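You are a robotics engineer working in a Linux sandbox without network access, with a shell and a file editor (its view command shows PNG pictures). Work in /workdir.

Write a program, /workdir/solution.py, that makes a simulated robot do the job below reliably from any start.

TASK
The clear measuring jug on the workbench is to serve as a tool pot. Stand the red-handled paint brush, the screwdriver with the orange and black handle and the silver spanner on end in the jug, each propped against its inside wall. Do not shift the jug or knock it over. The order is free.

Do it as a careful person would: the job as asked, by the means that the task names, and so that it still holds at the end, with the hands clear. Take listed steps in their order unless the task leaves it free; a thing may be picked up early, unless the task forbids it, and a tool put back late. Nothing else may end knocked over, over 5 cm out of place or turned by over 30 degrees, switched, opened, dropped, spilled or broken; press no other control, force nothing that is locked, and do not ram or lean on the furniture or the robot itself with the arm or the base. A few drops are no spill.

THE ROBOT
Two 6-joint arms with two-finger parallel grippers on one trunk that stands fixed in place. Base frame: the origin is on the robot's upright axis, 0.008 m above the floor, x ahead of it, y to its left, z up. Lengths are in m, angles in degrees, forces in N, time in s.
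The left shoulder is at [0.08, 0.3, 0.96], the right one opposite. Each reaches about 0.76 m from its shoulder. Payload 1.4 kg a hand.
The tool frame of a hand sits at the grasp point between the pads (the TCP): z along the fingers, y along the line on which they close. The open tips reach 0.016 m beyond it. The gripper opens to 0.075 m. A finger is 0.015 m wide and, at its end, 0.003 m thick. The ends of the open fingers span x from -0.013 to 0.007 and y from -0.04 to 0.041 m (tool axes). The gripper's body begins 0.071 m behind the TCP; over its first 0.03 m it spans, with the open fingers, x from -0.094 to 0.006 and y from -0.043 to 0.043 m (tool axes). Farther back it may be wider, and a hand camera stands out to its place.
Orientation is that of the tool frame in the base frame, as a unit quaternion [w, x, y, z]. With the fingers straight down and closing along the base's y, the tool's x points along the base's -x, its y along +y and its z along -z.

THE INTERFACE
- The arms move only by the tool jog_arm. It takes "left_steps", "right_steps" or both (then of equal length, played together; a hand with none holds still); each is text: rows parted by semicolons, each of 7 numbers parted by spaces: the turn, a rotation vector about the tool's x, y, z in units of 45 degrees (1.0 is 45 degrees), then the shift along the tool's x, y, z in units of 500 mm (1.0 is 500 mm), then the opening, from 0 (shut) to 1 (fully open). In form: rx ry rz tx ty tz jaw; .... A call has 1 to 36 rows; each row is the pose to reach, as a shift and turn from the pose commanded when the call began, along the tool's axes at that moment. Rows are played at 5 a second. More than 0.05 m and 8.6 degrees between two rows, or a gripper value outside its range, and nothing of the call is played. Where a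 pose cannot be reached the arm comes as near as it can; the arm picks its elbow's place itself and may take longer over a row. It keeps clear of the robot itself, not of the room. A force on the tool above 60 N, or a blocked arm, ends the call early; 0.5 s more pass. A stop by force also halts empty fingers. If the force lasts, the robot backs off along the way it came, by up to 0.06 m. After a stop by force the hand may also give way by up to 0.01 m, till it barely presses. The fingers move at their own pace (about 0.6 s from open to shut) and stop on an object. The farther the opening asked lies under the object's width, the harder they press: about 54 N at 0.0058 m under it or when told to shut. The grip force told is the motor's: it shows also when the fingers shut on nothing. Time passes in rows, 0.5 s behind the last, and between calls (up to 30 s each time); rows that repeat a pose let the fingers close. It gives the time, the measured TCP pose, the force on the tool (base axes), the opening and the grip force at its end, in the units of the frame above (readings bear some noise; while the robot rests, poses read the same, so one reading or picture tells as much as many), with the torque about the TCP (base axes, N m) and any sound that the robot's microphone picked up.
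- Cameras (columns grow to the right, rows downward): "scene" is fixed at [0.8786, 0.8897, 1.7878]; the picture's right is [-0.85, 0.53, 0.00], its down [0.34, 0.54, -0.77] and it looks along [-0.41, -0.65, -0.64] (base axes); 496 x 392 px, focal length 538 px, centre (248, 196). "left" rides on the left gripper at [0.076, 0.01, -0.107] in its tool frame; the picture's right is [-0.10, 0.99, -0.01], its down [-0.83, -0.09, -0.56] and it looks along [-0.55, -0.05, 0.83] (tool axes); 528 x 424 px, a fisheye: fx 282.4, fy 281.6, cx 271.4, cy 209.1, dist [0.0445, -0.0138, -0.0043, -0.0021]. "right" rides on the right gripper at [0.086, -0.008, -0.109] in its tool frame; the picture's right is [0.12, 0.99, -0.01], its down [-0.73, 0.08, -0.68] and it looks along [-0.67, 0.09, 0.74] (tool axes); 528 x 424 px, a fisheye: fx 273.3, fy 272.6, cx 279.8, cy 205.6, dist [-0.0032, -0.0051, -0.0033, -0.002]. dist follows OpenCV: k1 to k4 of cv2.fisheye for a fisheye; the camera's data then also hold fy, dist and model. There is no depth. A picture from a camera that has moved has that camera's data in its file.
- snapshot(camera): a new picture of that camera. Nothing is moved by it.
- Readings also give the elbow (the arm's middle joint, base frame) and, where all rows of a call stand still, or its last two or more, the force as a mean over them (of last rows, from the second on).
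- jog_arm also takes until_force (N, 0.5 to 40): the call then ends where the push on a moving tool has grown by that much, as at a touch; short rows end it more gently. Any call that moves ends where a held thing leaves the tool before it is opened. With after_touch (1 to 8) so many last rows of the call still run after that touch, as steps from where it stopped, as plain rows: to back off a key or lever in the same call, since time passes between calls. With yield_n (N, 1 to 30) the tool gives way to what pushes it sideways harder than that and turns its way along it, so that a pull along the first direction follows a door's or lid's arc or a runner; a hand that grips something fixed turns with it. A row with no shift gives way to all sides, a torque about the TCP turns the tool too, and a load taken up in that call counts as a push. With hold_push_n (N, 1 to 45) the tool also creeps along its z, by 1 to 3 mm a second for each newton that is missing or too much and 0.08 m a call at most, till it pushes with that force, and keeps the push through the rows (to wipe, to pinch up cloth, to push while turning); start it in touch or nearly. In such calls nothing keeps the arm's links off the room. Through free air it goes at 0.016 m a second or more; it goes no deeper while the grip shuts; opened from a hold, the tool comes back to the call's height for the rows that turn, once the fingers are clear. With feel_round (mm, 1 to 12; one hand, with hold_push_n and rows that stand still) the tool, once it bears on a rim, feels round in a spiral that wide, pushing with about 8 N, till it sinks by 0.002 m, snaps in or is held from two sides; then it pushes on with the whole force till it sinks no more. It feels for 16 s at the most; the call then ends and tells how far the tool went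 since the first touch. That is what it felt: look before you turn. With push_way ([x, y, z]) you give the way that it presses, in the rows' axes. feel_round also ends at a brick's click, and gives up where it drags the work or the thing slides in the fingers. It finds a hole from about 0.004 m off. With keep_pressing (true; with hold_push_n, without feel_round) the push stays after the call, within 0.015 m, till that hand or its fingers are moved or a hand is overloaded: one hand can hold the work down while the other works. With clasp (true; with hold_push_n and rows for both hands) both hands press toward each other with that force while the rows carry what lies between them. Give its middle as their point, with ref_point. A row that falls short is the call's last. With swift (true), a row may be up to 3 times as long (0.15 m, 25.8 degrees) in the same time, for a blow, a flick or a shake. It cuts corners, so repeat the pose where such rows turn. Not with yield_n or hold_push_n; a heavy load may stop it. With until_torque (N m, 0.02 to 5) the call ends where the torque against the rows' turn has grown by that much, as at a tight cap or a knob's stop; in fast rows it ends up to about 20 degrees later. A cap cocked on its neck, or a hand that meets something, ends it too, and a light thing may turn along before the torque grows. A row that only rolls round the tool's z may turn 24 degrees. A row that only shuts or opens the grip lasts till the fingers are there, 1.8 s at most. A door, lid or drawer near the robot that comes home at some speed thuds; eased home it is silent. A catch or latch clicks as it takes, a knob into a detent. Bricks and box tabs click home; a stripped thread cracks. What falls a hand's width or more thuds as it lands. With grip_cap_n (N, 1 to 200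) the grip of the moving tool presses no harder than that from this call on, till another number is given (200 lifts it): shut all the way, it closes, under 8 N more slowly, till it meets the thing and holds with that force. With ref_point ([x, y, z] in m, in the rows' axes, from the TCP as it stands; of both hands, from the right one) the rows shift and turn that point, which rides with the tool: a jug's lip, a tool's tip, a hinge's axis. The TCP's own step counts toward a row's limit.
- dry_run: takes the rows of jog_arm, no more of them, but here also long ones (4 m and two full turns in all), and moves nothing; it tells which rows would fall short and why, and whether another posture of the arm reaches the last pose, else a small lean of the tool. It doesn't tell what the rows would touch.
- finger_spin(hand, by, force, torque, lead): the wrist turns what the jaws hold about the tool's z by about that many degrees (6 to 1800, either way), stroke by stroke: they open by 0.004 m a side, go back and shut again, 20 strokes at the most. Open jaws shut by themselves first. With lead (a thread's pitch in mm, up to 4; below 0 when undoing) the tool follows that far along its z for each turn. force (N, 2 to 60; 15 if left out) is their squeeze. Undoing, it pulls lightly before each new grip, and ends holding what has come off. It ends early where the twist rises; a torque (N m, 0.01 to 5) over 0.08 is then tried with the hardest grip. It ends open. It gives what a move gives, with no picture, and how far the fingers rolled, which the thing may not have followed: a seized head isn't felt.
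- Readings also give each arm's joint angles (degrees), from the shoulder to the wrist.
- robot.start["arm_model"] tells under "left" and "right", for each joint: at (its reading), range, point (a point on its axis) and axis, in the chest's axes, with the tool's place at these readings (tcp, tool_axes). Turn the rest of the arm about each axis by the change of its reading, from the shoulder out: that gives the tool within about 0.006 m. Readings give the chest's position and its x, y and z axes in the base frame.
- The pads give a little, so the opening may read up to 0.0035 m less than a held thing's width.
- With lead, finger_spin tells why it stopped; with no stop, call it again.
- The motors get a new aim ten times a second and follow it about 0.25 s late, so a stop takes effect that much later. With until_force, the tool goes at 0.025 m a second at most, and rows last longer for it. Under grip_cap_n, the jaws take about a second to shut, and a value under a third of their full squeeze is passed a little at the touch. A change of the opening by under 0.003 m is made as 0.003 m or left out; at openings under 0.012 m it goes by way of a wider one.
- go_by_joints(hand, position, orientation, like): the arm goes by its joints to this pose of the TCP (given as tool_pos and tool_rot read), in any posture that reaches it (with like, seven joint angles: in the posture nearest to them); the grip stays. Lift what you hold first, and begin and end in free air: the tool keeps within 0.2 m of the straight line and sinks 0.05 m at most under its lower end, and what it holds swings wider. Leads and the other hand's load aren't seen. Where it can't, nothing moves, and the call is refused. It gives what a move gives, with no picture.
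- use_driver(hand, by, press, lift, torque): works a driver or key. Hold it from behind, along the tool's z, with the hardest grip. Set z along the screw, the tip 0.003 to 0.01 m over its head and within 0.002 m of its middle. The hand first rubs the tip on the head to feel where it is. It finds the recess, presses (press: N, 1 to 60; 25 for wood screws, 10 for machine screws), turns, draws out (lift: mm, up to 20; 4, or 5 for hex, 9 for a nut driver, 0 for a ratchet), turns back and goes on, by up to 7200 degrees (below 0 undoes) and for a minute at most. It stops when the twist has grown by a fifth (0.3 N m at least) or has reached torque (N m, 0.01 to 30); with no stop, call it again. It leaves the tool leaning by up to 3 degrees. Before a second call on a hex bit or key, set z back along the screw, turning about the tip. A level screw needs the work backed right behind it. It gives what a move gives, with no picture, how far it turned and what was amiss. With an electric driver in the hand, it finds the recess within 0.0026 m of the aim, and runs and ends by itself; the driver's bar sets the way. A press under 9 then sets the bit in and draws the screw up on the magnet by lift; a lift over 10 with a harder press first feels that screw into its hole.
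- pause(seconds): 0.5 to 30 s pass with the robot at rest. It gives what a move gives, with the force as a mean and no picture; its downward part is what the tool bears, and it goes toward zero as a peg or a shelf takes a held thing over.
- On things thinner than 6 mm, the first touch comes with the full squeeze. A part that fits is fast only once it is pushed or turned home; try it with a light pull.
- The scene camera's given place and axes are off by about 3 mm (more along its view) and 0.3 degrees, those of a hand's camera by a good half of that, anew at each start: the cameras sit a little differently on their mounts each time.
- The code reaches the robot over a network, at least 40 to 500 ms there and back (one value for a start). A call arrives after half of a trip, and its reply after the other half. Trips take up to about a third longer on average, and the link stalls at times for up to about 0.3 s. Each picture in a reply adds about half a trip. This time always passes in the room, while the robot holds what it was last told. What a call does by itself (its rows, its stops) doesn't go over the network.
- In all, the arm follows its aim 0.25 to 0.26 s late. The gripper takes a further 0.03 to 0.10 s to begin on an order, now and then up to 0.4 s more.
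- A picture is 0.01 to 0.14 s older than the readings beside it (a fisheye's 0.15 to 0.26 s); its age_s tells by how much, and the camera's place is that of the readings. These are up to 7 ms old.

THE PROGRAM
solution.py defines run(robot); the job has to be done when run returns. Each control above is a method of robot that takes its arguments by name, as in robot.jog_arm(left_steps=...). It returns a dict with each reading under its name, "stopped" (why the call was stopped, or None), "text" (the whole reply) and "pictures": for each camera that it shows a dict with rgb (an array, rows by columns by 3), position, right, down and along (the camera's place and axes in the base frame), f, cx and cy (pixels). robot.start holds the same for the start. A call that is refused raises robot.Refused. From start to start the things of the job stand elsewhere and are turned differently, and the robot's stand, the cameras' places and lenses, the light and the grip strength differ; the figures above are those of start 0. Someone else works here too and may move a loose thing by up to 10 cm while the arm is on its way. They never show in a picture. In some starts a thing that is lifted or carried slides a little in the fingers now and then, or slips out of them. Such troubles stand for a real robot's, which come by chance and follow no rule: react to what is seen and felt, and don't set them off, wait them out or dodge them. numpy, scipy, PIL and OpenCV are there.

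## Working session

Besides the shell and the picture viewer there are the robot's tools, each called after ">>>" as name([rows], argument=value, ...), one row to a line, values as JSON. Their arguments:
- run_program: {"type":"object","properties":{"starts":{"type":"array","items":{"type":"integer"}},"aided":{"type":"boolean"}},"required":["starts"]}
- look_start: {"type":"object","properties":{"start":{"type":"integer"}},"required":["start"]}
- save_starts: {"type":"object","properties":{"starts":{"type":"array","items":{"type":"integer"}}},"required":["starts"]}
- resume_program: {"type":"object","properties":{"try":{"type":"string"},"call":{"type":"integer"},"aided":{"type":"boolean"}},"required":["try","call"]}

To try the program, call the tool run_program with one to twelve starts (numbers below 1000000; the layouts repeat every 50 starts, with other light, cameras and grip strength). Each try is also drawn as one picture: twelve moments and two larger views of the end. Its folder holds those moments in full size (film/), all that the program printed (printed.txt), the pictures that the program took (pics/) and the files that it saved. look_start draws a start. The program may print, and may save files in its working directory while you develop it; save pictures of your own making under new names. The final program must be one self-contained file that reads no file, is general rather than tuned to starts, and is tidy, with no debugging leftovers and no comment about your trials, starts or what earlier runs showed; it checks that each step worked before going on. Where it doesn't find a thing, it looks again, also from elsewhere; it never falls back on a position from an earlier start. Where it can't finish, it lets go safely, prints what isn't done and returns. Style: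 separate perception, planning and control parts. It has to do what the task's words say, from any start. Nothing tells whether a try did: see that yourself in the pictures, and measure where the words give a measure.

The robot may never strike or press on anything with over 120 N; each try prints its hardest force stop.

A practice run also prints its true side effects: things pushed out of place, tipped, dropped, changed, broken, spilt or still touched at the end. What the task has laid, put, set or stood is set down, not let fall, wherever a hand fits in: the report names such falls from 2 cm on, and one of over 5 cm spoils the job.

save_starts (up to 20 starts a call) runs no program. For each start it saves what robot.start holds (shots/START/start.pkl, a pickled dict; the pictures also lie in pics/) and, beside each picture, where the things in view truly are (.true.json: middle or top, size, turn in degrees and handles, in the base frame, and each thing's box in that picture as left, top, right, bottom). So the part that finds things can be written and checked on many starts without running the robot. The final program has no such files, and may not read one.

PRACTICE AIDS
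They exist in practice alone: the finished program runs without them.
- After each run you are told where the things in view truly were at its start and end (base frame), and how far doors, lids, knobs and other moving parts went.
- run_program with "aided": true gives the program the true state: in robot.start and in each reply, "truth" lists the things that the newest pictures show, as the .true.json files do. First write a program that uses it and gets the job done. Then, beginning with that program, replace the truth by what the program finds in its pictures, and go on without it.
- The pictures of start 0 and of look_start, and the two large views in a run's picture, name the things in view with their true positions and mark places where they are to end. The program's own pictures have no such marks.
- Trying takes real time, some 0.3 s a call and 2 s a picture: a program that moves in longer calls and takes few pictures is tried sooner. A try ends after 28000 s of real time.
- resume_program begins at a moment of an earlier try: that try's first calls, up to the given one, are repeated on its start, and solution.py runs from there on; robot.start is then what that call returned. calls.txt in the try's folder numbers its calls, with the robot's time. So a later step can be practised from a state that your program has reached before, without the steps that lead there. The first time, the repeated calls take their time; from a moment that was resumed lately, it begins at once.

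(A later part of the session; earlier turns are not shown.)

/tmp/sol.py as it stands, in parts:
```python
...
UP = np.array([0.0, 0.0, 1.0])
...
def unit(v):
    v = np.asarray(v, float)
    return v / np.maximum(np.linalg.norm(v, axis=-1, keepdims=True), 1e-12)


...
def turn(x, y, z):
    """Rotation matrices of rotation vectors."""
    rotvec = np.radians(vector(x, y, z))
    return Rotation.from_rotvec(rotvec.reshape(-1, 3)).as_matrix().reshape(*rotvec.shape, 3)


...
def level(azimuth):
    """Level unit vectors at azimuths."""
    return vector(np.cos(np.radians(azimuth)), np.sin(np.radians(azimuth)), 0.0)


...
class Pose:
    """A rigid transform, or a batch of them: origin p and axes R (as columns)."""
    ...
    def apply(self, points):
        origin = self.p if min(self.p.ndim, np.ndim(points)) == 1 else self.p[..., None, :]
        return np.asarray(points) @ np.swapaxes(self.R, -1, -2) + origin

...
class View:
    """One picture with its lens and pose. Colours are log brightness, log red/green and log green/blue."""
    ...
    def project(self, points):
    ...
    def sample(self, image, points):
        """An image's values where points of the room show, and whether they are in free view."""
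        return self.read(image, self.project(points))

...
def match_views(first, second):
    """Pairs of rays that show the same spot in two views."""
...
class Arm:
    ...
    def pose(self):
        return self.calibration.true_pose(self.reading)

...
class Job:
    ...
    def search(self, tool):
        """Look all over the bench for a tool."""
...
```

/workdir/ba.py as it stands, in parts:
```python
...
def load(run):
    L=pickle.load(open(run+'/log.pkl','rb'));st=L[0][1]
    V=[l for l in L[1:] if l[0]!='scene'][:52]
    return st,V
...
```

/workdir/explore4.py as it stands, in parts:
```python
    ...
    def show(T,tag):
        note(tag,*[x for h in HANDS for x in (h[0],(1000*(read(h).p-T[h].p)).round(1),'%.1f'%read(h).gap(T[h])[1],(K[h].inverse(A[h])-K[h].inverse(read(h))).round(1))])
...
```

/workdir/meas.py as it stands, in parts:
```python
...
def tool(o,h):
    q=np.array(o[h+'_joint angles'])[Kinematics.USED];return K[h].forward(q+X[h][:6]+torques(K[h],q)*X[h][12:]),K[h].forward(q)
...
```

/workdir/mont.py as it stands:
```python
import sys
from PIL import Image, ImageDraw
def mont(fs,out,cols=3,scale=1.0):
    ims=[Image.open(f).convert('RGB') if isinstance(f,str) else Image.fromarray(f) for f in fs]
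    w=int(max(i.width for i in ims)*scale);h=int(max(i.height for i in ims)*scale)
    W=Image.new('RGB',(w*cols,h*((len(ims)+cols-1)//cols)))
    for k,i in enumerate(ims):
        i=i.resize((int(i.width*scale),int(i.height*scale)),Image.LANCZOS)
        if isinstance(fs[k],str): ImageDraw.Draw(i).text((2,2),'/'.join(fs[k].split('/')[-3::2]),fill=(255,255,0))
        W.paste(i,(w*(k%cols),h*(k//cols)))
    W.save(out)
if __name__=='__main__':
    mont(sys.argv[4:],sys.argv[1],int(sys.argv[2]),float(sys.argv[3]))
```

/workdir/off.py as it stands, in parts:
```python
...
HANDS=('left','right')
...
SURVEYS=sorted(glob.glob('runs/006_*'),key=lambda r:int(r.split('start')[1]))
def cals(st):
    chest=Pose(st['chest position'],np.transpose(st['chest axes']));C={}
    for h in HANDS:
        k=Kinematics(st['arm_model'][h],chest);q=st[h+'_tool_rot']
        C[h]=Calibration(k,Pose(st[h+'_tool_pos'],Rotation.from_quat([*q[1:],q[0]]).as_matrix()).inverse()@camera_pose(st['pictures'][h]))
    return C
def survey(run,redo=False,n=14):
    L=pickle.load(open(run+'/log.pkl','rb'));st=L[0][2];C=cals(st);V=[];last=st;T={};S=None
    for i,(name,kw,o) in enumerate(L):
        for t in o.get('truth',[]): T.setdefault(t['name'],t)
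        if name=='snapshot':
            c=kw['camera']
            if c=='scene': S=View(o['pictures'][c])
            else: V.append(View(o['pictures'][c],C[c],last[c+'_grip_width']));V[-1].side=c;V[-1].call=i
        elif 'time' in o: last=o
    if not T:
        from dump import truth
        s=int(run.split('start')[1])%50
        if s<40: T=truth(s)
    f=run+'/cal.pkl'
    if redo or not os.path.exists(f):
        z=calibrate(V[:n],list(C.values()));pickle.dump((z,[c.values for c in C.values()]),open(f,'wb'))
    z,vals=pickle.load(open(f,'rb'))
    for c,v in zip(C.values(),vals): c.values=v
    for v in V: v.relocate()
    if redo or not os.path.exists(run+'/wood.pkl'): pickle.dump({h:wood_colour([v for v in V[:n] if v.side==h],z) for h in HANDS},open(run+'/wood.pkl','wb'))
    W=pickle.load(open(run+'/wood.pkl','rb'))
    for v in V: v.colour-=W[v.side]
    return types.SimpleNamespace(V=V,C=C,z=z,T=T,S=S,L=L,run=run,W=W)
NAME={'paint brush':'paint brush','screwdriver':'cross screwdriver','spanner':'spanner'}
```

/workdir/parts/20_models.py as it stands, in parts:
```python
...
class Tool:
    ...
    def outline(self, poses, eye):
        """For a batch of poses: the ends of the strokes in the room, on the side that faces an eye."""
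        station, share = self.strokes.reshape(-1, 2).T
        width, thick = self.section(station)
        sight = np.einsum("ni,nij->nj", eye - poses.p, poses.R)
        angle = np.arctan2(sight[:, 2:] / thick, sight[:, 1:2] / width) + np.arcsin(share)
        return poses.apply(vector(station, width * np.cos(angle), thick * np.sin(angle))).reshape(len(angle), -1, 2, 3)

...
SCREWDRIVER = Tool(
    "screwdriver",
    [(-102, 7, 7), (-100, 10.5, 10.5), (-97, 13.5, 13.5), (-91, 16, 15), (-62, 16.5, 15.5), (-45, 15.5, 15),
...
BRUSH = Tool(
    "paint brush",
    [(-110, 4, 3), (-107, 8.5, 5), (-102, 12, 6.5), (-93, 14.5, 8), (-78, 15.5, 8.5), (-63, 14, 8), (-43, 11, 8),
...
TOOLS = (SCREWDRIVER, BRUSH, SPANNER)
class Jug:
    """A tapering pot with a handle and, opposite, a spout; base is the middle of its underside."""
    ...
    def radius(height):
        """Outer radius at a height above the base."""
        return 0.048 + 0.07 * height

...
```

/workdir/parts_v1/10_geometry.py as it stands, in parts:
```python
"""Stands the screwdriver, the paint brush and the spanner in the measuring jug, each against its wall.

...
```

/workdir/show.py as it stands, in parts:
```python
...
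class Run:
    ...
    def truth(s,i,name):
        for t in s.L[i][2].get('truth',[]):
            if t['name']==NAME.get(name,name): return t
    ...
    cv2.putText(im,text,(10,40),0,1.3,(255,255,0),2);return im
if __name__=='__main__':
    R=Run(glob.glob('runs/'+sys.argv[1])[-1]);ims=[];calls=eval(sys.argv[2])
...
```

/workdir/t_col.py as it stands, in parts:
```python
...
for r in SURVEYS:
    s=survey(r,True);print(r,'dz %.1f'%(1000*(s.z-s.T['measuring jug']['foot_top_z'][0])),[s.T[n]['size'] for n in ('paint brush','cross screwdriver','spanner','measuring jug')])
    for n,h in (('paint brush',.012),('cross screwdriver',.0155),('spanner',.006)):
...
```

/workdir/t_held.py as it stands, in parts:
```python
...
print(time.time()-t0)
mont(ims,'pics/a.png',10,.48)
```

```bash
cd /workdir && cat > tl.py <<'E'
# tl.py glob [v]: compact timeline of a run
from show import *
import re
def frame(R):
    T={}
    for n,kw,o in R.L[:31]:
        for t in o.get('truth',[]): T[t['name']]=t
    F=[k for k in R.K if k[1]=='fit'][:3]
    a=np.array([T[NAME[k[2]]]['centre'] for k in F]);b=np.array([k[3] for k in F]);ca,cb=a.mean(0),b.mean(0)
    z=((b-cb)[:,0]+1j*(b-cb)[:,1])@((a-ca)[:,0]-1j*(a-ca)[:,1]);Q=turn(0,0,np.degrees(np.angle(z)))
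    return Pose(cb-Q@ca,Q),T
def true_axis(R,F,i,name):
    t=R.truth(i,name)
    if t is None: return None
    c=F.apply(t['centre']);return c,unit(c-F.apply(t['handles'][0])) if name!='spanner' else F.R@unit(level(t['yaw'])*np.cos(np.radians(t['tilt']))-UP*np.sin(np.radians(t['tilt'])))
if __name__=='__main__':
  for run in sorted(glob.glob('runs/'+sys.argv[1]),key=lambda r:int(r.split('start')[1])):
    R=Run(run);print('==',run);ev=[];aided='truth' in R.L[0][2]
    pat=sys.argv[2] if len(sys.argv)>2 else 'held|SETBACK|stopped|thud'
    for l in open(run+'/notes.txt'):
        m=re.match(r'\[(\d+)\] (.*)',l)
        if m and re.search(pat,l): ev.append((int(m[1]),re.sub(' +',' ',m[2])[:150]))
    if aided:
        F,T=frame(R);j=T['measuring jug']
        for i in range(len(R.L)):
            t=R.truth(i,'measuring jug')
            if t and (np.abs(np.subtract(t['centre'],j['centre'])).max()>.0015 or t['tilt']!=j['tilt']): ev.append((i,'JUG %s tilt %d'%((1000*np.subtract(t['centre'],j['centre'])).round(),t['tilt'])));j=t
        for k in R.K:
            if k[1]=='release':
                t=R.truth(k[0],k[2])
                if t: ev.append((k[0],'release %s foot over floor %.0f, centre err %s'%(k[2],1000*(t['foot_top_z'][0]-j['foot_top_z'][0]-.007),(1000*(k[3]-F.apply(t['centre']))).round())))
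    for i,s in sorted(ev,key=lambda e:e[0]): print(i,s)
E
python tl.py '009*' | sed 's/paint brush/B/; s/screwdriver/D/; s/spanner/S/; s/held //'
```

```text
== runs/009_start0
43 D [ 0.8 -0.8 1.4 -2.7 1.1 -0.2 -0.3] 0.29 [0.2967]
45 D [ 0.7 -0.4 1.1 -3.4 0.6 -0.2 0.5] 0.32 [0.3232]
49 D [ 0.5 -0.2 1.6 -4.1 0.3 -0.4 -0.4] 0.63 [0.3807]
52 D [ 0.2 0.1 -0.4 0.2 -0.2 -0.8 -0.5] 0.6 [0.327]
59 D [ 0.5 -0.7 -0.4 0.1 1.4 1.9 -1. ] 0.62 [0.3187]
63 D [-0.6 0.2 0.7 -0.3 -0.4 0.6 -2.5] 0.56 [0.3146]
71 release D foot over floor -6, centre err [9. 1. 2.]
86 B [-0.8 0.4 2.4 -1.2 -0. 0.1 0.4] 0.24 [0.2452]
88 B [-1. 2.3 4.1 -1.1 -0.2 0.4 -0. ] 0.24 [0.2551]
109 B [ 2.2 -0.3 1.4 -5.1 0.6 -0.1 -0. ] 0.31 [0.3125]
111 B [ 2.2 -0.3 1.6 -5.5 0.6 -0.3 0.1] 0.32 [0.3299]
116 B [ 1.8 0.2 0.3 -1.3 -0.2 0.3 2.5] 0.57 [0.2768]
123 B [-0.3 0.2 0.2 -0.2 -0.4 0.6 -0.3] 0.65 [0.2782]
129 B [ 1. -0. -1.1 0.2 -0. 0.5 -0.8] 0.61 [0.2572]
138 release B foot over floor -3, centre err [ 6. -1.  3.]
154 S [ 0.5 0.4 0.1 -6.1 1.9 -0.8 0.7] 0.28 [0.2859]
156 S [-0.5 -0.2 4.5 -4.5 2. 0.1 0.1] 0.28 [0.2964]
160 S [ 2.5 -0.2 2.2 -11. 0.9 -0.1 1.3] 0.42 [0.2689]
163 S [-0. -1.4 0.7 -0.5 -0.3 -1.1 2.2] 0.39 [0.238]
170 S [-0.7 -0.1 0.8 0.7 -0.1 0.5 0.7] 0.27 [0.2117]
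173 S [-2.7 1.1 2.5 4.2 0.6 -0.9 0.3] 0.25 [0.1779]
181 release S foot over floor -3, centre err [5. 3. 3.]
== runs/009_start1
47 D [ 0.3 0.2 1.2 -1. -2.6 -0.2 -2.3] 0.29 [0.3026]
49 D [ 0.2 -0. 1.1 -2.3 -2.3 0.2 -0.9] 0.31 [0.319]
53 D [-0. -0.4 1.4 -2.6 -1.6 -4.4 -1.2] 0.59 [0.31]
60 D [ 0.6 0.3 -1.6 0.5 -0.2 -5.5 -2.5] 0.57 [0.3073]
63 D [-0.3 0. 0.7 -0.1 -0.3 -5.7 -0.1] 0.52 [0.2822]
72 release D foot over floor -6, centre err [ 6. -2.  4.]
88 B [ 2.7 -0.3 -2.5 1.2 -0.9 0.5 -0.1] 0.25 [0.2529]
90 B [ 3.8 -0. -2.8 2.5 -1. -1.6 2.4] 0.24 [0.2503]
111 B [ 2.2 0.8 2.2 -3.6 0.3 -0.1 -0.5] 0.32 [0.3254]
113 B [ 2.1 0.7 2.5 -4.5 0.5 -1.1 0.3] 0.34 [0.351]
117 B [ 1.8 0.4 2.5 -1.3 0.4 -3.9 -1.8] 0.66 [0.2951]
127 B [ 0.5 0.1 -0.7 0.1 -0. -3.3 -1.5] 0.68 [0.2991]
134 B [-0.3 -0. 0.5 0. 0.1 -3.1 0.3] 0.69 [0.2931]
139 release B foot over floor -4, centre err [ 3. -3.  6.]
154 S [ 1.6 -0.9 -0.5 1.7 -0.8 -0.3 -0.5] 0.19 [0.1905]
156 S [ 1.6 -1. -0. 2.5 -0.6 0. 0.3] 0.19 [0.1906]
182 S [ 0.1 -0.6 3.2 -5. -1.3 -0.4 1.4] 0.33 [0.3423]
184 S [-0.6 -0.7 4.2 -3.9 -1.2 -2.3 0.6] 0.34 [0.356]
188 S [ 1.9 -0.9 2.8 -3.1 0.3 1.2 2.9] 0.39 [0.2537]
196 S [-0.3 -0.2 0.9 -0.3 0.2 2.6 0.7] 0.47 [0.249]
199 S [-0.5 -0.1 0.5 0.5 0.1 0.9 -0.9] 0.36 [0.2391]
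208 release S foot over floor -4, centre err [ 4. -3. -0.]
== runs/009_start2
41 D [ 0.9 0.7 1.1 -1.8 0.2 -0.4 1.3] 0.29 [0.2909]
43 D [ 0.7 0.2 1.1 -1.6 1.3 -0.2 -0.2] 0.32 [0.3197]
62 D [-0.5 1.2 1.9 -2.9 0.2 -0.3 -0.4] 0.27 [0.2725]
64 D [-0.6 -0.1 2. -2.5 2.2 0.3 0. ] 0.31 [0.3177]
68 D [-0.3 0.2 1.5 -2.4 1.6 -4.1 0.3] 0.54 [0.2747]
75 D [ 0. -0.2 0.1 -0. 0.1 -4.7 2.1] 0.49 [0.2534]
80 D [-0.3 -0.1 0.6 -0.2 0.3 -2.9 4.2] 0.56 [0.307]
88 release D foot over floor -7, centre err [3. 5. 5.]
103 B [2.3 0.7 0.2 3.1 0.7 0.3 1.8] 0.25 [0.2537]
105 B [2.6 0.4 0.7 3.6 0.9 0.3 1.2] 0.25 [0.2573]
125 B [ 1.4 -0.2 2.4 -2.5 0.7 0. -0. ] 0.29 [0.2943]
127 B [ 2.3 -0. 2.1 -4. 0.3 -0.2 0.1] 0.32 [0.3217]
131 B [ 1.7 0.4 0.8 -0.5 -0.3 -3.6 -2.6] 0.66 [0.2967]
137 B [-0.5 0. 0.4 0.2 -0.1 -3.7 0.1] 0.63 [0.2725]
141 B [ 0.4 -0. -0.6 0. -0.1 -1.5 0.3] 0.6 [0.2441]
147 release B foot over floor -4, centre err [-1. -0.  7.]
166 S [ 0.4 -0.1 -0.7 1.1 -0.9 0.7 0. ] 0.23 [0.2348]
168 S [-0.4 -0.6 0.4 1.6 -0.6 -0.3 -0.2] 0.25 [0.2543]
172 S [ 0.2 -1.7 0.1 2.6 -0.2 -0.2 1.1] 0.54 [0.219]
177 S [ 0. 0. -0.5 -0.7 -0.3 0.9 -0.2] 0.51 [0.2478]
180 S [ 0.8 -0.4 -0.9 1.9 1. 2.8 0.4] 0.41 [0.2399]
192 release S foot over floor -5, centre err [-0.  3. -1.]
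== runs/009_start5
42 D [-1.1 0.4 2.4 -4. -0.2 -0.3 0.3] 0.27 [0.2767]
44 D [-1. 0.2 2.4 -3.9 -0.4 0.7 0.4] 0.29 [0.3001]
48 D [-1.3 0.1 2. -6.9 0.1 -3.9 0.3] 0.6 [0.3068]
51 D [-0.2 0.1 0.5 -0.2 0. -3.7 -0.2] 0.55 [0.2742]
57 D [ 0. 0.5 -0. 0.7 -0.8 -5.8 1.2] 0.62 [0.2981]
62 D [-0.2 -0.3 0.9 0.1 0.4 -6.1 3.1] 0.58 [0.2999]
71 release D foot over floor -7, centre err [7. 3. 5.]
87 B [ 2.1 0.1 4.6 -4.2 -0.6 -0.4 -0.1] 0.31 [0.3225]
89 B [ 1.9 0.2 5. -4.9 -0.5 -0.2 0.7] 0.34 [0.3468]
94 B [ 2.6 -0.2 4.1 -3.6 -0. -2.9 -3. ] 0.74 [0.3274]
97 B [-0.6 0. 0.8 0.3 -0. -2.3 -2.5] 0.73 [0.32]
103 B [-0. -0. 0.1 -0.1 0. -3.3 1. ] 0.76 [0.3182]
107 B [-0.2 0.1 0.3 -0.2 -0.1 -2.4 2. ] 0.7 [0.316]
116 release B foot over floor -3, centre err [5. 4. 7.]
134 S [ 2.3 0.3 7.9 -4.7 -0.3 0.2 -0.6] 0.16 [0.1791]
136 S [ 2. -1.5 0.2 1.5 0.1 0.5 0.2] 0.15 [0.1571]
156 S [ 0.6 -0.7 2.2 -2.3 -0.6 0. -0.2] 0.28 [0.2819]
158 S [ 0.9 -0.7 2.1 -4.7 -0.6 0.5 2.4] 0.29 [0.2962]
159 SETBACK S there is no way into the jug as it is held
206 S [ 0.9 -0.7 2.4 -4.2 -0.9 -0.3 -0.3] 0.27 [0.2812]
208 S [-0.1 -0.3 4.1 -3.1 -1.2 0.5 0.3] 0.28 [0.2874]
212 S [ 2. 0.9 0.8 1. 0.3 -0.5 -5.1] 0.46 [0.1886]
220 S [-0.1 -0. 0.4 -1.9 -0.2 2.5 -1.8] 0.46 [0.2046]
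225 S [ 0.3 -0. -1.3 0.3 0.1 -1.9 -2.4] 0.32 [0.1458]
236 release S foot over floor -4, centre err [4. 5. 1.]
== runs/009_start6
45 D [-0.7 0.1 4. -2.5 -0.1 -1.1 -0.4] 0.32 [0.333]
47 D [-0.7 0.1 4.3 -2.3 -0.1 -0.6 0.2] 0.32 [0.3249]
51 D [-0.5 0.1 3.6 -2.7 0.1 -5.3 -1.2] 0.65 [0.3335]
54 D [-0. -0. -0. -0.2 0.1 -5.4 -1.9] 0.69 [0.3221]
61 D [-0.3 -0.4 0.8 -0.3 0.8 -7.9 1.3] 0.61 [0.2859]
65 D [ 0.1 0.3 -0.1 0.2 -0.3 -6.7 2.7] 0.58 [0.2692]
72 release D foot over floor -7, centre err [6. 6. 4.]
90 B [-0.4 0.5 2.1 -0.5 0.5 -0.1 -0. ] 0.26 [0.2666]
92 B [-0.3 0.5 1.9 -0.3 0.4 -0.1 0.4] 0.27 [0.2757]
115 SETBACK B it is not between the fingers
164 B [ 2.2 0.4 0.8 -2.8 2.1 -2.6 -0.5] 0.34 [0.3569]
166 B [ 2.4 0.5 0.9 -3.4 2. -1.3 -0.3] 0.37 [0.3786]
170 B [ 1.7 0.5 1.5 -1.6 2. -3.5 -2.8] 0.67 [0.3461]
178 B [ 0.2 -0.2 -0.1 -0.4 0.1 -4.1 0.4] 0.68 [0.3281]
181 B [-0.1 -0.2 -0. 0.3 0.2 -3.8 1.1] 0.65 [0.3211]
187 release B foot over floor -4, centre err [5. 3. 6.]
202 S [ 3.3 0.7 4.9 13.7 -0.6 1.4 0.2] 0.17 [0.1877]
203 left 9 [0.5131 0.2396 0.9199] lag [-7.4 -0.4 25.5] F [-0.2, -0.7, -0.2] w 0.0 stopped in row 6 (left hand): the thing left the tool; the commande
203 SETBACK S the left arm was stopped (stopped in row 6 (left hand): the thing left the tool; the commanded pose is now the measured one)
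249 S [ 0. 0.3 0.2 -6.8 -0.5 0.3 -0. ] 0.16 [0.163]
251 S [ 2.8 -1.1 3.7 -3.7 0.3 -0.1 -0.6] 0.17 [0.1763]
274 S [ 0.1 -1.1 2.7 -2.7 -0.5 0.1 0.2] 0.28 [0.2901]
276 S [ 0.9 -0.8 1.1 -0.1 -0.4 -0.4 0.2] 0.29 [0.2973]
280 S [ 2.5 0.2 5.4 -6.8 0.7 0. 1.2] 0.43 [0.2275]
283 S [ 1.9 -0.4 0.8 5.6 0.8 0. 1.3] 0.49 [0.2077]
286 S [-1.6 -0.3 1.6 -0.4 -1.4 -2.2 1.7] 0.41 [0.1851]
293 S [ 3.7 -1. -0.1 3. 0.6 -0.3 1.6] 0.42 [0.1996]
298 S [ 2.5 0.4 -4.4 0.9 0.5 1.4 2.2] 0.38 [0.2546]
307 release S foot over floor -5, centre err [ 8.  6. -3.]
== runs/009_start7
43 D [ 1.2 -0. -1.6 -3.8 -3.8 2.6 0.2] 0.26 [0.2815]
45 D [ 1. -0.3 -1.6 -4.2 -3.8 1.8 0.4] 0.27 [0.2907]
49 D [ 1.1 -0.8 -1.8 -4.9 -2.4 -9.3 2.8] 0.51 [0.2422]
52 D [ 0.4 -0.1 -3.7 -0.2 -0. -9.9 -1.3] 0.51 [0.2286]
60 D [ 0.6 0.6 2.8 0.1 -0.9 -8.5 3.2] 0.42 [0.2201]
64 D [ -0.7 0.2 -2.5 0.2 -0.4 -11.2 4.3] 0.42 [0.2269]
73 release D foot over floor -6, centre err [10.  1.  3.]
97 B [ 2. 0.5 0.8 -6. 0.1 -0.1 -0.1] 0.32 [0.3231]
99 B [ 2.1 0.3 0.4 -5.7 0.2 0.2 0.3] 0.33 [0.334]
103 B [ 2.2 0. -0.5 -1.1 0.3 -8. -0.4] 0.54 [0.2651]
110 B [ 0.1 0.4 -1.1 -0.4 -0.4 -9.4 3.1] 0.57 [0.2738]
113 B [ 0.4 -0. -0.5 0.1 -0.1 -6.3 3.3] 0.56 [0.2721]
120 release B foot over floor -4, centre err [ 8. -1.  2.]
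137 S [-2.8 -0.6 3.5 -5. -0.3 -0.1 0.5] 0.28 [0.2901]
139 S [-1. -0.4 0.5 -1.7 -0.2 0.1 0.4] 0.32 [0.3245]
143 S [-1.4 -0.1 1.2 -3.6 0.4 -2.5 -1. ] 0.3 [0.2486]
149 S [-2.7 -0. 3.9 4.1 -0.3 -0.4 0.9] 0.29 [0.2053]
153 S [ 2.4 0.1 -1.2 -8.4 0.1 1.7 0.8] 0.25 [0.178]
161 release S foot over floor -3, centre err [14. -9.  2.]
== runs/009_start8
41 D [-0.8 0.5 1.1 -2.7 0.2 -0.3 0.3] 0.35 [0.3494]
43 D [-0.8 0.5 1. -2.7 0.1 -0.3 0.5] 0.38 [0.3788]
47 D [-0.6 0.6 0.7 -3. 0.2 -1.1 -3.3] 0.64 [0.3283]
55 D [-0.1 0. 0.7 0.2 -0.1 -4.4 -1. ] 0.65 [0.3446]
59 D [ 0. -0. 0.1 -0.1 0.1 -3.3 0.6] 0.58 [0.3467]
68 release D foot over floor -6, centre err [5. 4. 4.]
83 B [ 1.1 1. -0.1 -0.9 2. -5.3 2.8] 0.32 [0.3524]
85 B [ 1.4 1. 1. -2.6 2.6 1.6 -5.1] 0.36 [0.3918]
89 B [ 1.2 1.4 3.5 -1. 2.4 -2.8 -3.7] 0.78 [0.3619]
96 B [ 0.3 -0.8 -2.6 -0.9 0.6 -3.9 -3.1] 0.81 [0.3935]
100 B [-0.2 -0.4 -0.2 0.2 0.3 -3.7 -0.4] 0.77 [0.3813]
107 release B foot over floor -3, centre err [1. 1. 6.]
123 S [ 2.4 0.6 4.4 -3.2 -0.3 -0.6 0.1] 0.2 [0.2106]
125 S [ 2.1 0.8 3.1 2.1 -1. -0.1 -0.1] 0.18 [0.1857]
146 S [ 2.2 -0.3 1.9 -7.2 -1.1 -0.9 -2. ] 0.34 [0.3548]
148 S [ 0.4 -0.4 4.1 -5.6 -0.9 0.1 2.3] 0.38 [0.3975]
152 S [-0.3 -1.4 4.9 1.4 0.2 -2. 1.5] 0.46 [0.2618]
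159 S [ 2. 0.4 -2.9 0.6 0.1 -0.7 1.1] 0.58 [0.3003]
162 S [ 0.5 0.2 -1.1 -0.2 -0. -1.2 -0.6] 0.52 [0.2387]
168 JUG [ 1. -2.  0.] tilt 0
169 JUG [ 2. -1.  0.] tilt 0
170 release S foot over floor -3, centre err [4. 9. 0.]
== runs/009_start10
42 D [ 2.4 0.6 0.6 11.2 0.1 0. -0.3] 0.2 [0.2078]
44 D [-0.2 1.3 1.9 4.4 0.2 -1.5 0. ] 0.21 [0.2187]
65 D [ 0.4 0.4 0.8 -2.1 0.4 -0.7 0.1] 0.33 [0.3334]
67 D [ 0.4 0.4 0.8 -2.2 0.4 0.2 0.5] 0.35 [0.3512]
72 D [ 0.4 0.3 1.5 -2.4 0.6 -0.6 3.4] 0.38 [0.3936]
80 D [-0.3 -0.2 0.8 1.2 0.1 -1.7 1. ] 0.41 [0.3857]
83 D [ 0. -0. -0. -0.2 -0. 0.7 0.6] 0.38 [0.4152]
84 JUG [13. -5.  1.] tilt 2
85 JUG [0. 0. 0.] tilt 1
86 JUG [1. 1. 0.] tilt 2
88 JUG [0. 1. 0.] tilt 1
90 release D foot over floor 42, centre err [-4.  2.  7.]
91 JUG [-2. -1. -1.] tilt 0
106 B [ 2.2 -0.7 -1.5 -1.4 -2.7 1.1 0.3] 0.24 [0.2569]
107 right 10 [ 0.4971 -0.1689 0.944 ] lag [-0. 1.8 2.4] F [3.0, 1.4, 1.2] w 0.0 stopped in row 10 (right hand): the thing left the tool; the commande
107 SETBACK B the right arm was stopped (stopped in row 10 (right hand): the thing left the tool; the commanded pose is now the measured on
153 B [ 0.8 0.7 2.1 -4.2 -1.9 -0.2 -0.6] 0.27 [0.284]
155 B [ 1.5 0.7 1.2 -4.4 -1.9 -0.6 -0.5] 0.33 [0.3387]
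160 B [ 2.9 -0.4 4.1 -9.7 0.7 -0.8 -2.1] 0.24 [0.2318]
160 SETBACK B it does not show in the hand
164 JUG [ -8. -33. -24.] tilt 86
180 S [ 9. -0.6 -1.1 -18.5 0.8 -0.6 -0.5] 0.34 [0.3632]
182 S [ 3.9 -0.9 0.1 -15.8 0.8 -0.1 -1.6] 0.39 [0.4039]
187 S [ 2.8 -0.2 1.3 -9.8 -0.1 -0.2 0.4] 0.27 [0.3542]
190 S [ 0.3 0.1 -0.3 -0. 0.4 -0.1 -0.4] 0.28 [0.3578]
199 S [ 1.2 -1. -2. 1.7 0.8 1.7 0.3] 0.23 [0.3143]
199 SETBACK S it does not show in the hand
236 SETBACK S it was not found
```

```bash
cd /workdir && grep -v "left \|right \|route\|held" runs/009_start10/notes.txt | head -22 | cut -c1-200; sed -n '/^\[112\]/,/^\[116\]/p' runs/009_start6/notes.txt | cut -c1-200; cat > show.py <<'E'
# show.py run calls [scale]: overlays of kept fits on their pictures
from off import *
class Run:
    def __init__(s,run):
        s.run=run;s.L=L=pickle.load(open(run+'/log.pkl','rb'));s.K=pickle.load(open(run+'/kept.pkl','rb'));s.C=cals(L[0][2])
        k=[k for k in s.K if k[1]=='cal'][-1];s.z=k[2];s.W=dict(zip(HANDS,k[4]))
        for c,v in zip(s.C.values(),k[3]): c.values=v
        s.jug=Jug([k for k in s.K if k[1]=='jug'][-1][2])
    def view(s,i):
        c=s.L[i][1]['camera'];last=[o for n,_,o in s.L[:i] if n!='snapshot'][-1]
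        v=View(s.L[i][2]['pictures'][c],s.C[c],last[c+'_grip_width']);v.colour-=s.W[c];v.call=i;v.side=c;return v
    def truth(s,i,name):
        for t in s.L[i][2].get('truth',[]):
            if t['name']==NAME.get(name,name): return t
TOOL={t.name:t for t in TOOLS}
def big(v): return cv2.resize(v.rgb,None,fx=2,fy=2,interpolation=cv2.INTER_CUBIC)
def dots(im,v,P,c=(0,255,255),r=2):
    for p in v.project(P).reshape(-1,2): cv2.circle(im,tuple((p*2+.5).round().astype(int).tolist()),r,c,-1)
def overlay(v,tool,pose,text='',im=None,jug=None):
    im=big(v) if im is None else im
    if tool: dots(im,v,tool.outline(pose[None],v.pose.p)[0,::2].mean(1))
    if jug:
        for h in (0,.145): dots(im,v,jug.base+h*UP+Jug.radius(h)*level(np.arange(0,360,15.)),(0,255,0))
    cv2.putText(im,text,(10,40),0,1.3,(255,255,0),2);return im
if __name__=='__main__':
    R=Run(glob.glob('runs/'+sys.argv[1])[-1]);ims=[];calls=eval(sys.argv[2]);done=set()
    for c in calls:
        for k in R.K:
            if k[1]=='fit' and k[0]==c and len(k[6])<5:
                for i in k[6]: ims.append(overlay(R.view(i),TOOL[k[2]],Pose(k[3],k[4]),'%d %s %.2f'%(i,k[2],k[5]),jug=R.jug));done.add(c)
        if c not in done and R.L[c][0]=='snapshot': ims.append(overlay(R.view(c),None,None,str(c),jug=R.jug))
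    mont(ims,'pics/a.png',4,float(sys.argv[3]) if len(sys.argv)>3 else .45)
E
python show.py 009_start10 '[72,83]'
```

```text
[30] jug [(array([0.456, 0.047]), 0.36), (array([0.682, 0.246]), 0.18), (array([ 0.325, -0.425]), 0.14), (array([0.65 , 0.207]), 0.13)]
[30] find screwdriver [ 0.4096 -0.1356  0.8826] -91.1 [np.float64(0.69), np.float64(-0.0), np.float64(0.11), np.float64(-0.06)]
[30] find paint brush [ 0.5285 -0.2391  0.8756] -70.7 [np.float64(0.97), np.float64(-0.03), np.float64(-0.05), np.float64(0.05)]
[30] find spanner [0.4588 0.3264 0.8716] -40.9 [np.float64(0.69), np.float64(0.52), np.float64(-0.01), np.float64(-0.01), np.float64(-0.02), np.float64(-0.04), np.float64(-0.08), np.float64(-0.06)]
[30] handle 222.0 0.14212540033701304 0.003088526126879765
[33] find screwdriver [ 0.4117 -0.1348  0.8826] -90.2 [np.float64(0.8), np.float64(0.2), np.float64(0.01), np.float64(0.12), np.float64(0.8)]
[40] touch [5.4 5.  4.6 4.5] off [ 2.4  0.5 -4.3]
[52] touch [6.5 4.2 3.4 2.9] off [ 2.1  1.6 -2.7]
[56] find screwdriver [ 0.4355 -0.2363  0.8826] 110.9 [np.float64(0.79), np.float64(0.22), np.float64(-0.03), np.float64(0.02), np.float64(0.79)]
[63] touch [7.3 3.7 2.3 1.5 1.3] off [ 1.   0.6 -1.3]
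[68] jug [(array([0.486, 0.051]), 0.69), (array([ 0.319, -0.04 ]), 0.18), (array([0.58 , 0.013]), 0.28), (array([ 0.377, -0.079]), 0.11)]
[68] jug moved [29.7  3.8  0. ] 0.6872622661101513
[69] jug [(array([0.488, 0.049]), 0.68), (array([ 0.516, -0.017]), 0.18), (array([0.589, 0.003]), 0.29), (array([0.608, 0.095]), 0.2)]
[69] handle 12.0 0.1588314215342204 0.02320102055867515
[69] stand screwdriver [ -0.004  -0.      0.     -0.01   -0.053  -0.072  -1.125 -89.019] [0. 0. 0. 0. 0. 0. 0. 0. 0. 0.]
[90] touch [6.4 6.  5.6 5.3] off [-4.5  3.7  0.6]
[96] standing screwdriver [  0.002  -0.015   0.023  -0.014 353.271  -0.006] [0.15, 0.14]
[98] find paint brush [ 0.5318 -0.2361  0.8756] -70.5 [np.float64(0.17), np.float64(0.01), np.float64(0.05), np.float64(0.08), np.float64(0.72)]
[104] touch [6.6 3.8 3.6 3.4] off [ 0.2 -0.2 -3.8]
[111] standing screwdriver [ -0.027   0.03    0.028  -0.022 279.377   0.001] [0.18, 0.16]
[111] standing paint brush [ 0.043 -0.003  0.033  0.03  52.523 -0.   ] [0.05]
[143] find paint brush [ 0.5267 -0.2357  0.8756] -67.3 [np.float64(0.95), np.float64(-0.05), np.float64(0.13), np.float64(0.02)]
[112] right 1 [ 0.5392 -0.3652  0.8859] lag [ 1.2 -0.7  2.5] F [8.5, -2.8, 3.8] w 0.0589 
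[113] right 1 [ 0.5391 -0.3645  0.8857] lag [ 1.3 -1.4 -0.3] F [4.3, -2.0, 3.4] w 0.0589 
[114] right 1 [ 0.5387 -0.3653  0.8859] lag [ 1.7 -0.6  3.5] F [1.8, -0.3, 0.3] w 0.0587 
[114] touch [4.9 3.1 0.9 0.6 0.4] off [ 0.3 -0.2 -0.6]
[115] right 3 [ 0.5391 -0.3651  0.8871] lag [ 1.3 -0.8  2.3] F [-2.8, 0.6, -0.9] w 0.0 
[115] SETBACK paint brush it is not between the fingers
[116] right 3 [ 0.5399 -0.3654  0.8871] lag [ 0.5 -0.5  2.3] F [1.6, -0.7, -0.9] w 0.0502 
```

View /workdir/pics/a.png

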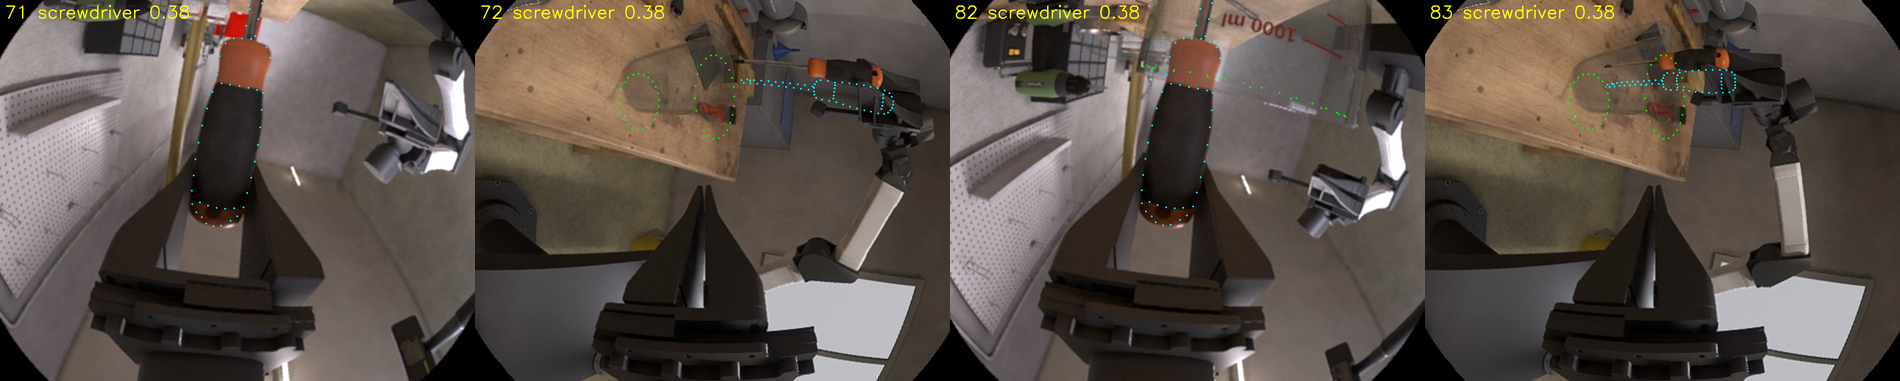

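```bash
cd /workdir && cat > t_cross.py <<'E'
from off import *
for r in sorted(glob.glob('runs/009*'))+SURVEYS:
    s=survey(r);V=s.V[:14];n={'ll':0,'rr':0,'x':0,'xp':0,'xgood':0}
    for i in range(14):
        for j in range(i):
            a,b=match_views(V[i],V[j]);k='x' if V[i].side!=V[j].side else V[i].side[0]*2;n[k]+=len(a)
            if k=='x' and len(a):
                n['xp']+=1;a=a@V[i].pose.R.T;b=b@V[j].pose.R.T;base=V[j].pose.p-V[i].pose.p
                oa,ob=np.cross(base,a),np.cross(base,b);n['xgood']+=int((np.abs((oa*b).sum(1))/np.sqrt((oa**2+ob**2).sum(1))*280<2).sum())
    print(r,n)
E
python t_cross.py; python show.py 009_start10 'range(2,31)' 0.36
```

```text
runs/009_start0 {'ll': 928, 'rr': 1119, 'x': 94, 'xp': 6, 'xgood': 78}
runs/009_start1 {'ll': 894, 'rr': 973, 'x': 113, 'xp': 8, 'xgood': 100}
runs/009_start10 {'ll': 1073, 'rr': 1099, 'x': 0, 'xp': 0, 'xgood': 0}
runs/009_start2 {'ll': 1022, 'rr': 754, 'x': 59, 'xp': 4, 'xgood': 44}
runs/009_start5 {'ll': 846, 'rr': 982, 'x': 103, 'xp': 7, 'xgood': 87}
runs/009_start6 {'ll': 954, 'rr': 1243, 'x': 303, 'xp': 17, 'xgood': 256}
runs/009_start7 {'ll': 925, 'rr': 841, 'x': 106, 'xp': 6, 'xgood': 89}
runs/009_start8 {'ll': 1364, 'rr': 1328, 'x': 55, 'xp': 4, 'xgood': 50}
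runs/006_start3 {'ll': 1041, 'rr': 1352, 'x': 115, 'xp': 7, 'xgood': 101}
runs/006_start4 {'ll': 1038, 'rr': 1016, 'x': 44, 'xp': 3, 'xgood': 36}
runs/006_start7 {'ll': 967, 'rr': 929, 'x': 113, 'xp': 6, 'xgood': 106}
runs/006_start9 {'ll': 1045, 'rr': 1212, 'x': 142, 'xp': 9, 'xgood': 116}
runs/006_start13 {'ll': 1190, 'rr': 1089, 'x': 224, 'xp': 16, 'xgood': 175}
runs/006_start18 {'ll': 833, 'rr': 965, 'x': 166, 'xp': 11, 'xgood': 147}
runs/006_start21 {'ll': 968, 'rr': 975, 'x': 86, 'xp': 5, 'xgood': 81}
runs/006_start23 {'ll': 619, 'rr': 833, 'x': 61, 'xp': 4, 'xgood': 55}
runs/006_start26 {'ll': 1272, 'rr': 1120, 'x': 121, 'xp': 8, 'xgood': 110}
runs/006_start27 {'ll': 840, 'rr': 1012, 'x': 103, 'xp': 7, 'xgood': 85}
runs/006_start32 {'ll': 990, 'rr': 997, 'x': 41, 'xp': 3, 'xgood': 37}
runs/006_start36 {'ll': 1056, 'rr': 877, 'x': 160, 'xp': 11, 'xgood': 116}
```

View /workdir/pics/a.png

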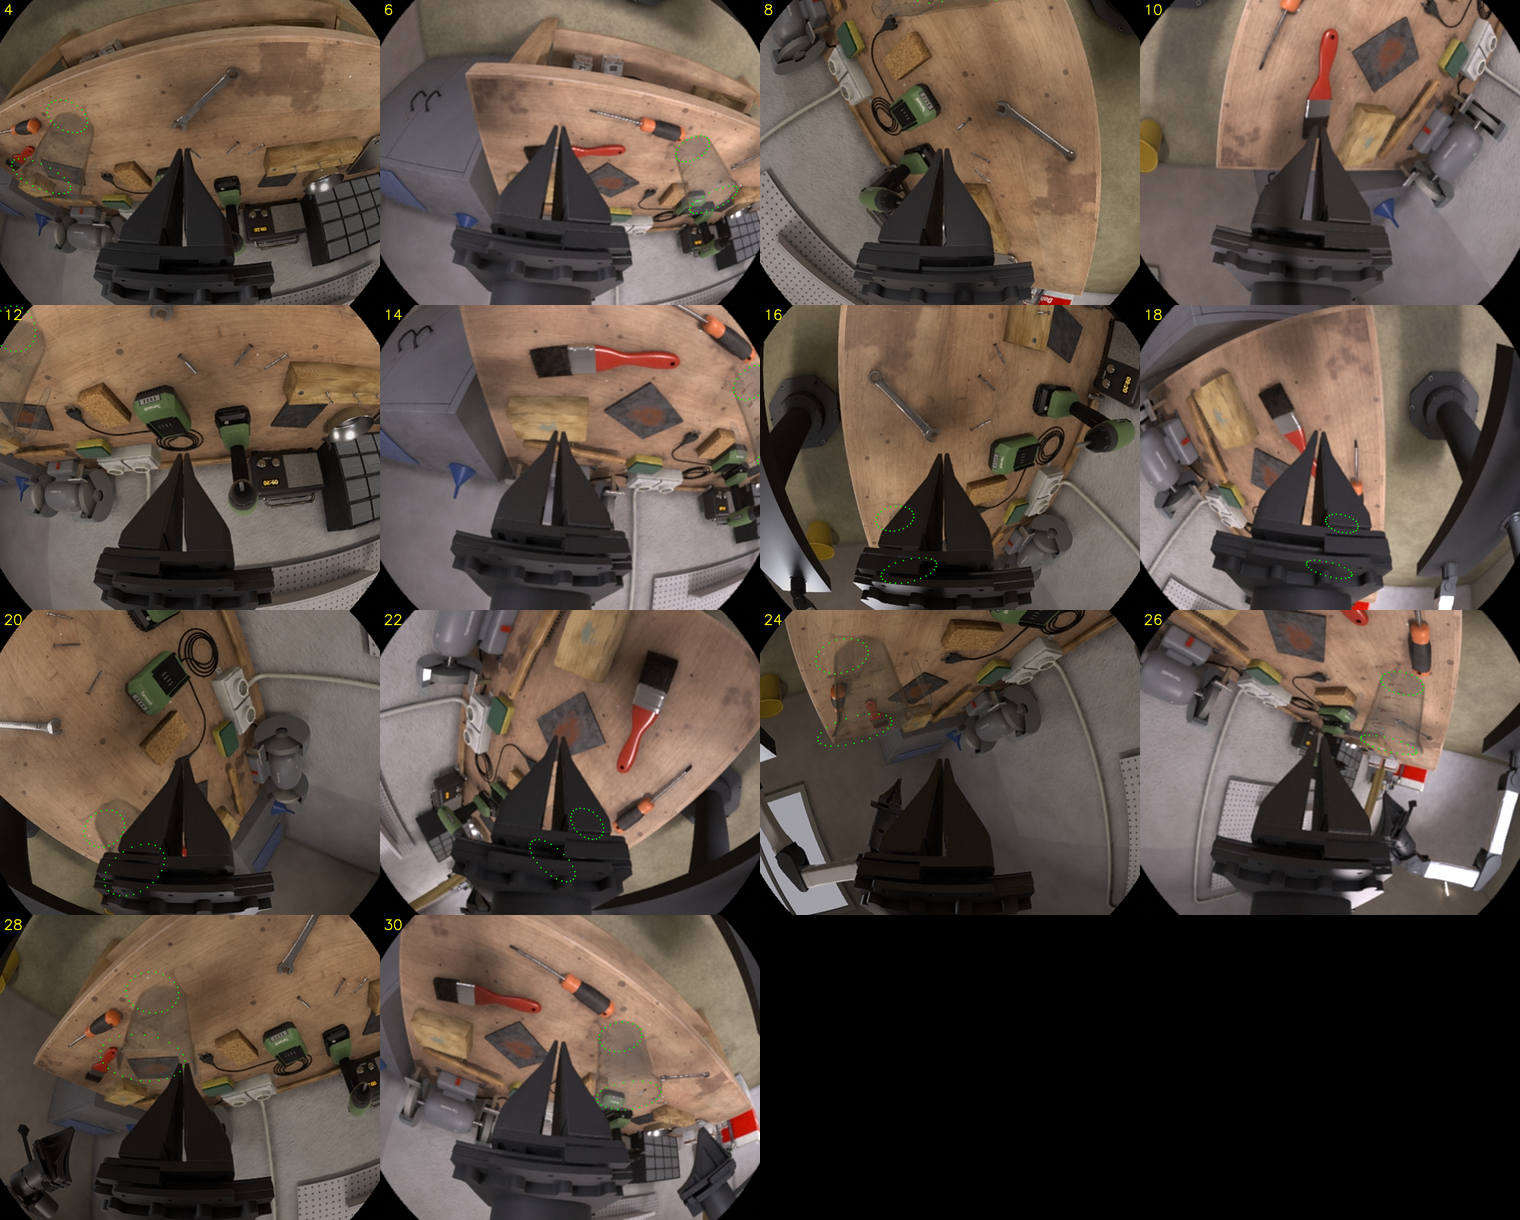

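```bash
cd /workdir && cat > t_dist.py <<'E'
# unexplained jumps of things (not held), and slips
from tl import *
for run in sorted(glob.glob('runs/'+sys.argv[1]),key=lambda r:int(r.split('start')[1])):
    R=Run(run);last={};st=R.L[0][2];pst=st
    for i,(n,kw,o) in enumerate(R.L):
        if n!='snapshot': pst,st=st,o
        for t in o.get('truth',[]):
            if t['name'] not in(*NAME.values(),'measuring jug'): continue
            c=np.array(t['centre']);h=min(HANDS,key=lambda h:np.linalg.norm(c-st[h+'_tool_pos']));d=np.linalg.norm(c-st[h+'_tool_pos'])
            held=any(s[h+'_grip_force']>20 and s[h+'_grip_width']>.003 for s in(st,pst) for h in HANDS) and d<.14
            if t['name'] in last:
                j,p,ph,pd=last[t['name']]
                if (np.linalg.norm(c-p['centre'])>.012 and not(held or ph) and c[2]<R.z+.05 or t['name']=='measuring jug' and np.linalg.norm(c-p['centre'])>.012) or ('left the tool' in (o.get('stopped') or '') and d<.14):
                    print(run[5:],'calls',j,i,'t',st['time'],t['name'],p['centre'],'->',t['centre'],'yaw',p['yaw'],t['yaw'],'hand',h,'%.2f->%.2f'%(pd,d),'z %.3f'%(st[h+'_tool_pos'][2]-R.z),'SLIP' if o.get('stopped') else '')
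            last[t['name']]=(i,t,held,d)
E
python t_dist.py '00[89]*'; grep -B3 -A3 "no way" runs/009_start5/notes.txt | cut -c1-200; grep standing runs/009_start5/notes.txt | head -3
```

```text
009_start1 calls 31 32 t 62.0 cross screwdriver [0.457, -0.257, 0.878] -> [0.488, -0.31, 0.879] yaw -101.0 -102.0 hand right 0.24->0.15 z 0.088 
009_start6 calls 106 107 t 156.0 paint brush [0.564, -0.264, 0.874] -> [0.533, -0.18, 0.874] yaw 83.0 87.0 hand right 0.11->0.17 z 0.025 
009_start6 calls 202 203 t 290.4 spanner [0.509, 0.25, 0.87] -> [0.513, 0.25, 0.87] yaw -164.0 -162.0 hand left 0.01->0.05 z 0.049 SLIP
009_start7 calls 78 79 t 126.9 paint brush [0.483, -0.317, 0.865] -> [0.47, -0.258, 0.865] yaw 93.0 94.0 hand right 0.31->0.16 z 0.082 
009_start7 calls 80 81 t 130.9 paint brush [0.469, -0.255, 0.865] -> [0.465, -0.238, 0.865] yaw 94.0 94.0 hand right 0.16->0.20 z 0.186 
009_start10 calls 83 84 t 150.9 measuring jug [0.491, 0.043, 0.938] -> [0.504, 0.038, 0.939] yaw 8.0 23.0 hand right 0.15->0.13 z 0.199 
009_start10 calls 106 107 t 185.1 paint brush [0.55, -0.244, 0.874] -> [0.55, -0.239, 0.874] yaw -67.0 -68.0 hand right 0.09->0.11 z 0.080 SLIP
009_start10 calls 163 164 t 281.3 measuring jug [0.503, 0.039, 0.938] -> [0.495, 0.006, 0.914] yaw 24.0 -34.0 hand right 0.25->0.27 z 0.253 
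009_start10 calls 163 164 t 281.3 cross screwdriver [0.501, 0.034, 0.957] -> [0.447, -0.042, 0.877] yaw 142.0 52.0 hand right 0.24->0.27 z 0.253 
[159] jug [(array([ 0.465, -0.034]), 0.72), (array([0.505, 0.1  ]), 0.29), (array([0.444, 0.093]), 0.2), (array([ 0.423, -0.135]), 0.17)]
[159] jug moved [-0.9 -1.4  0. ] 0.7164089007255359
[159] stand spanner [ -0.012   0.028  -0.016   0.022  -0.19   -0.228 119.156 119.09 ] [0.   0.   0.35 0.   0.01 0.77 0.01 0.   0.   0.03]
[159] SETBACK spanner there is no way into the jug as it is held
[160] left 3 [0.4984 0.225  0.922 ] lag [ 0.6 -1.   7.4] F [-1.8, -0.3, -2.0] w 0.0499 
[160] route [0. 0. 0. 0. 0. 0. 0. 0. 0. 0. 0. 0.] (array([0.0553]), array([0.]))
[161] left 32 [0.3329 0.1198 1.0873] lag [ 0.9  0.1 -1. ] F [2.4, 0.8, 2.5] w 0.0022 
[76] standing screwdriver [-0.046  0.004  0.039  0.006 -6.514  0.   ] [0.38, 0.03]
[121] standing screwdriver [ -0.045   0.012   0.039   0.013 -27.981  -0.001] [0.25, 0.27]
[121] standing paint brush [  0.011   0.019   0.006  -0.049 277.127  -0.003] [0.21, 0.03]
```

```bash
cd /workdir && cat > ends.py <<'E'
# ends.py glob: last two pictures of each run, cropped round the jug, upright
from show import *
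ims=[]
for run in sorted(glob.glob('runs/'+sys.argv[1]),key=lambda r:int(r.split('start')[1])):
    R=Run(run)
    for side in HANDS:
        v=R.view([i for i,l in enumerate(R.L) if l[0]=='snapshot' and l[1]['camera']==side][-1]);v.free[:]=1
        c=R.jug.base+.11*UP;s=unit(c-v.pose.p);r=unit(np.cross(s,UP));d=np.cross(s,r)
        x,y=np.meshgrid(np.linspace(-.11,.11,310),np.linspace(-.14,.12,366))
        im=v.sample(v.rgb.astype(np.float32),c+x[...,None]*r+y[...,None]*d)[0];im=np.clip(im*130/im.mean(),0,255).astype(np.uint8).copy()
        cv2.putText(im,run[9:]+side[0],(5,20),0,.7,(255,255,0),2);ims.append(im)
mont(ims,'pics/a.png',6,1.)
E
python ends.py '009*'
```

```text
(no output)
```

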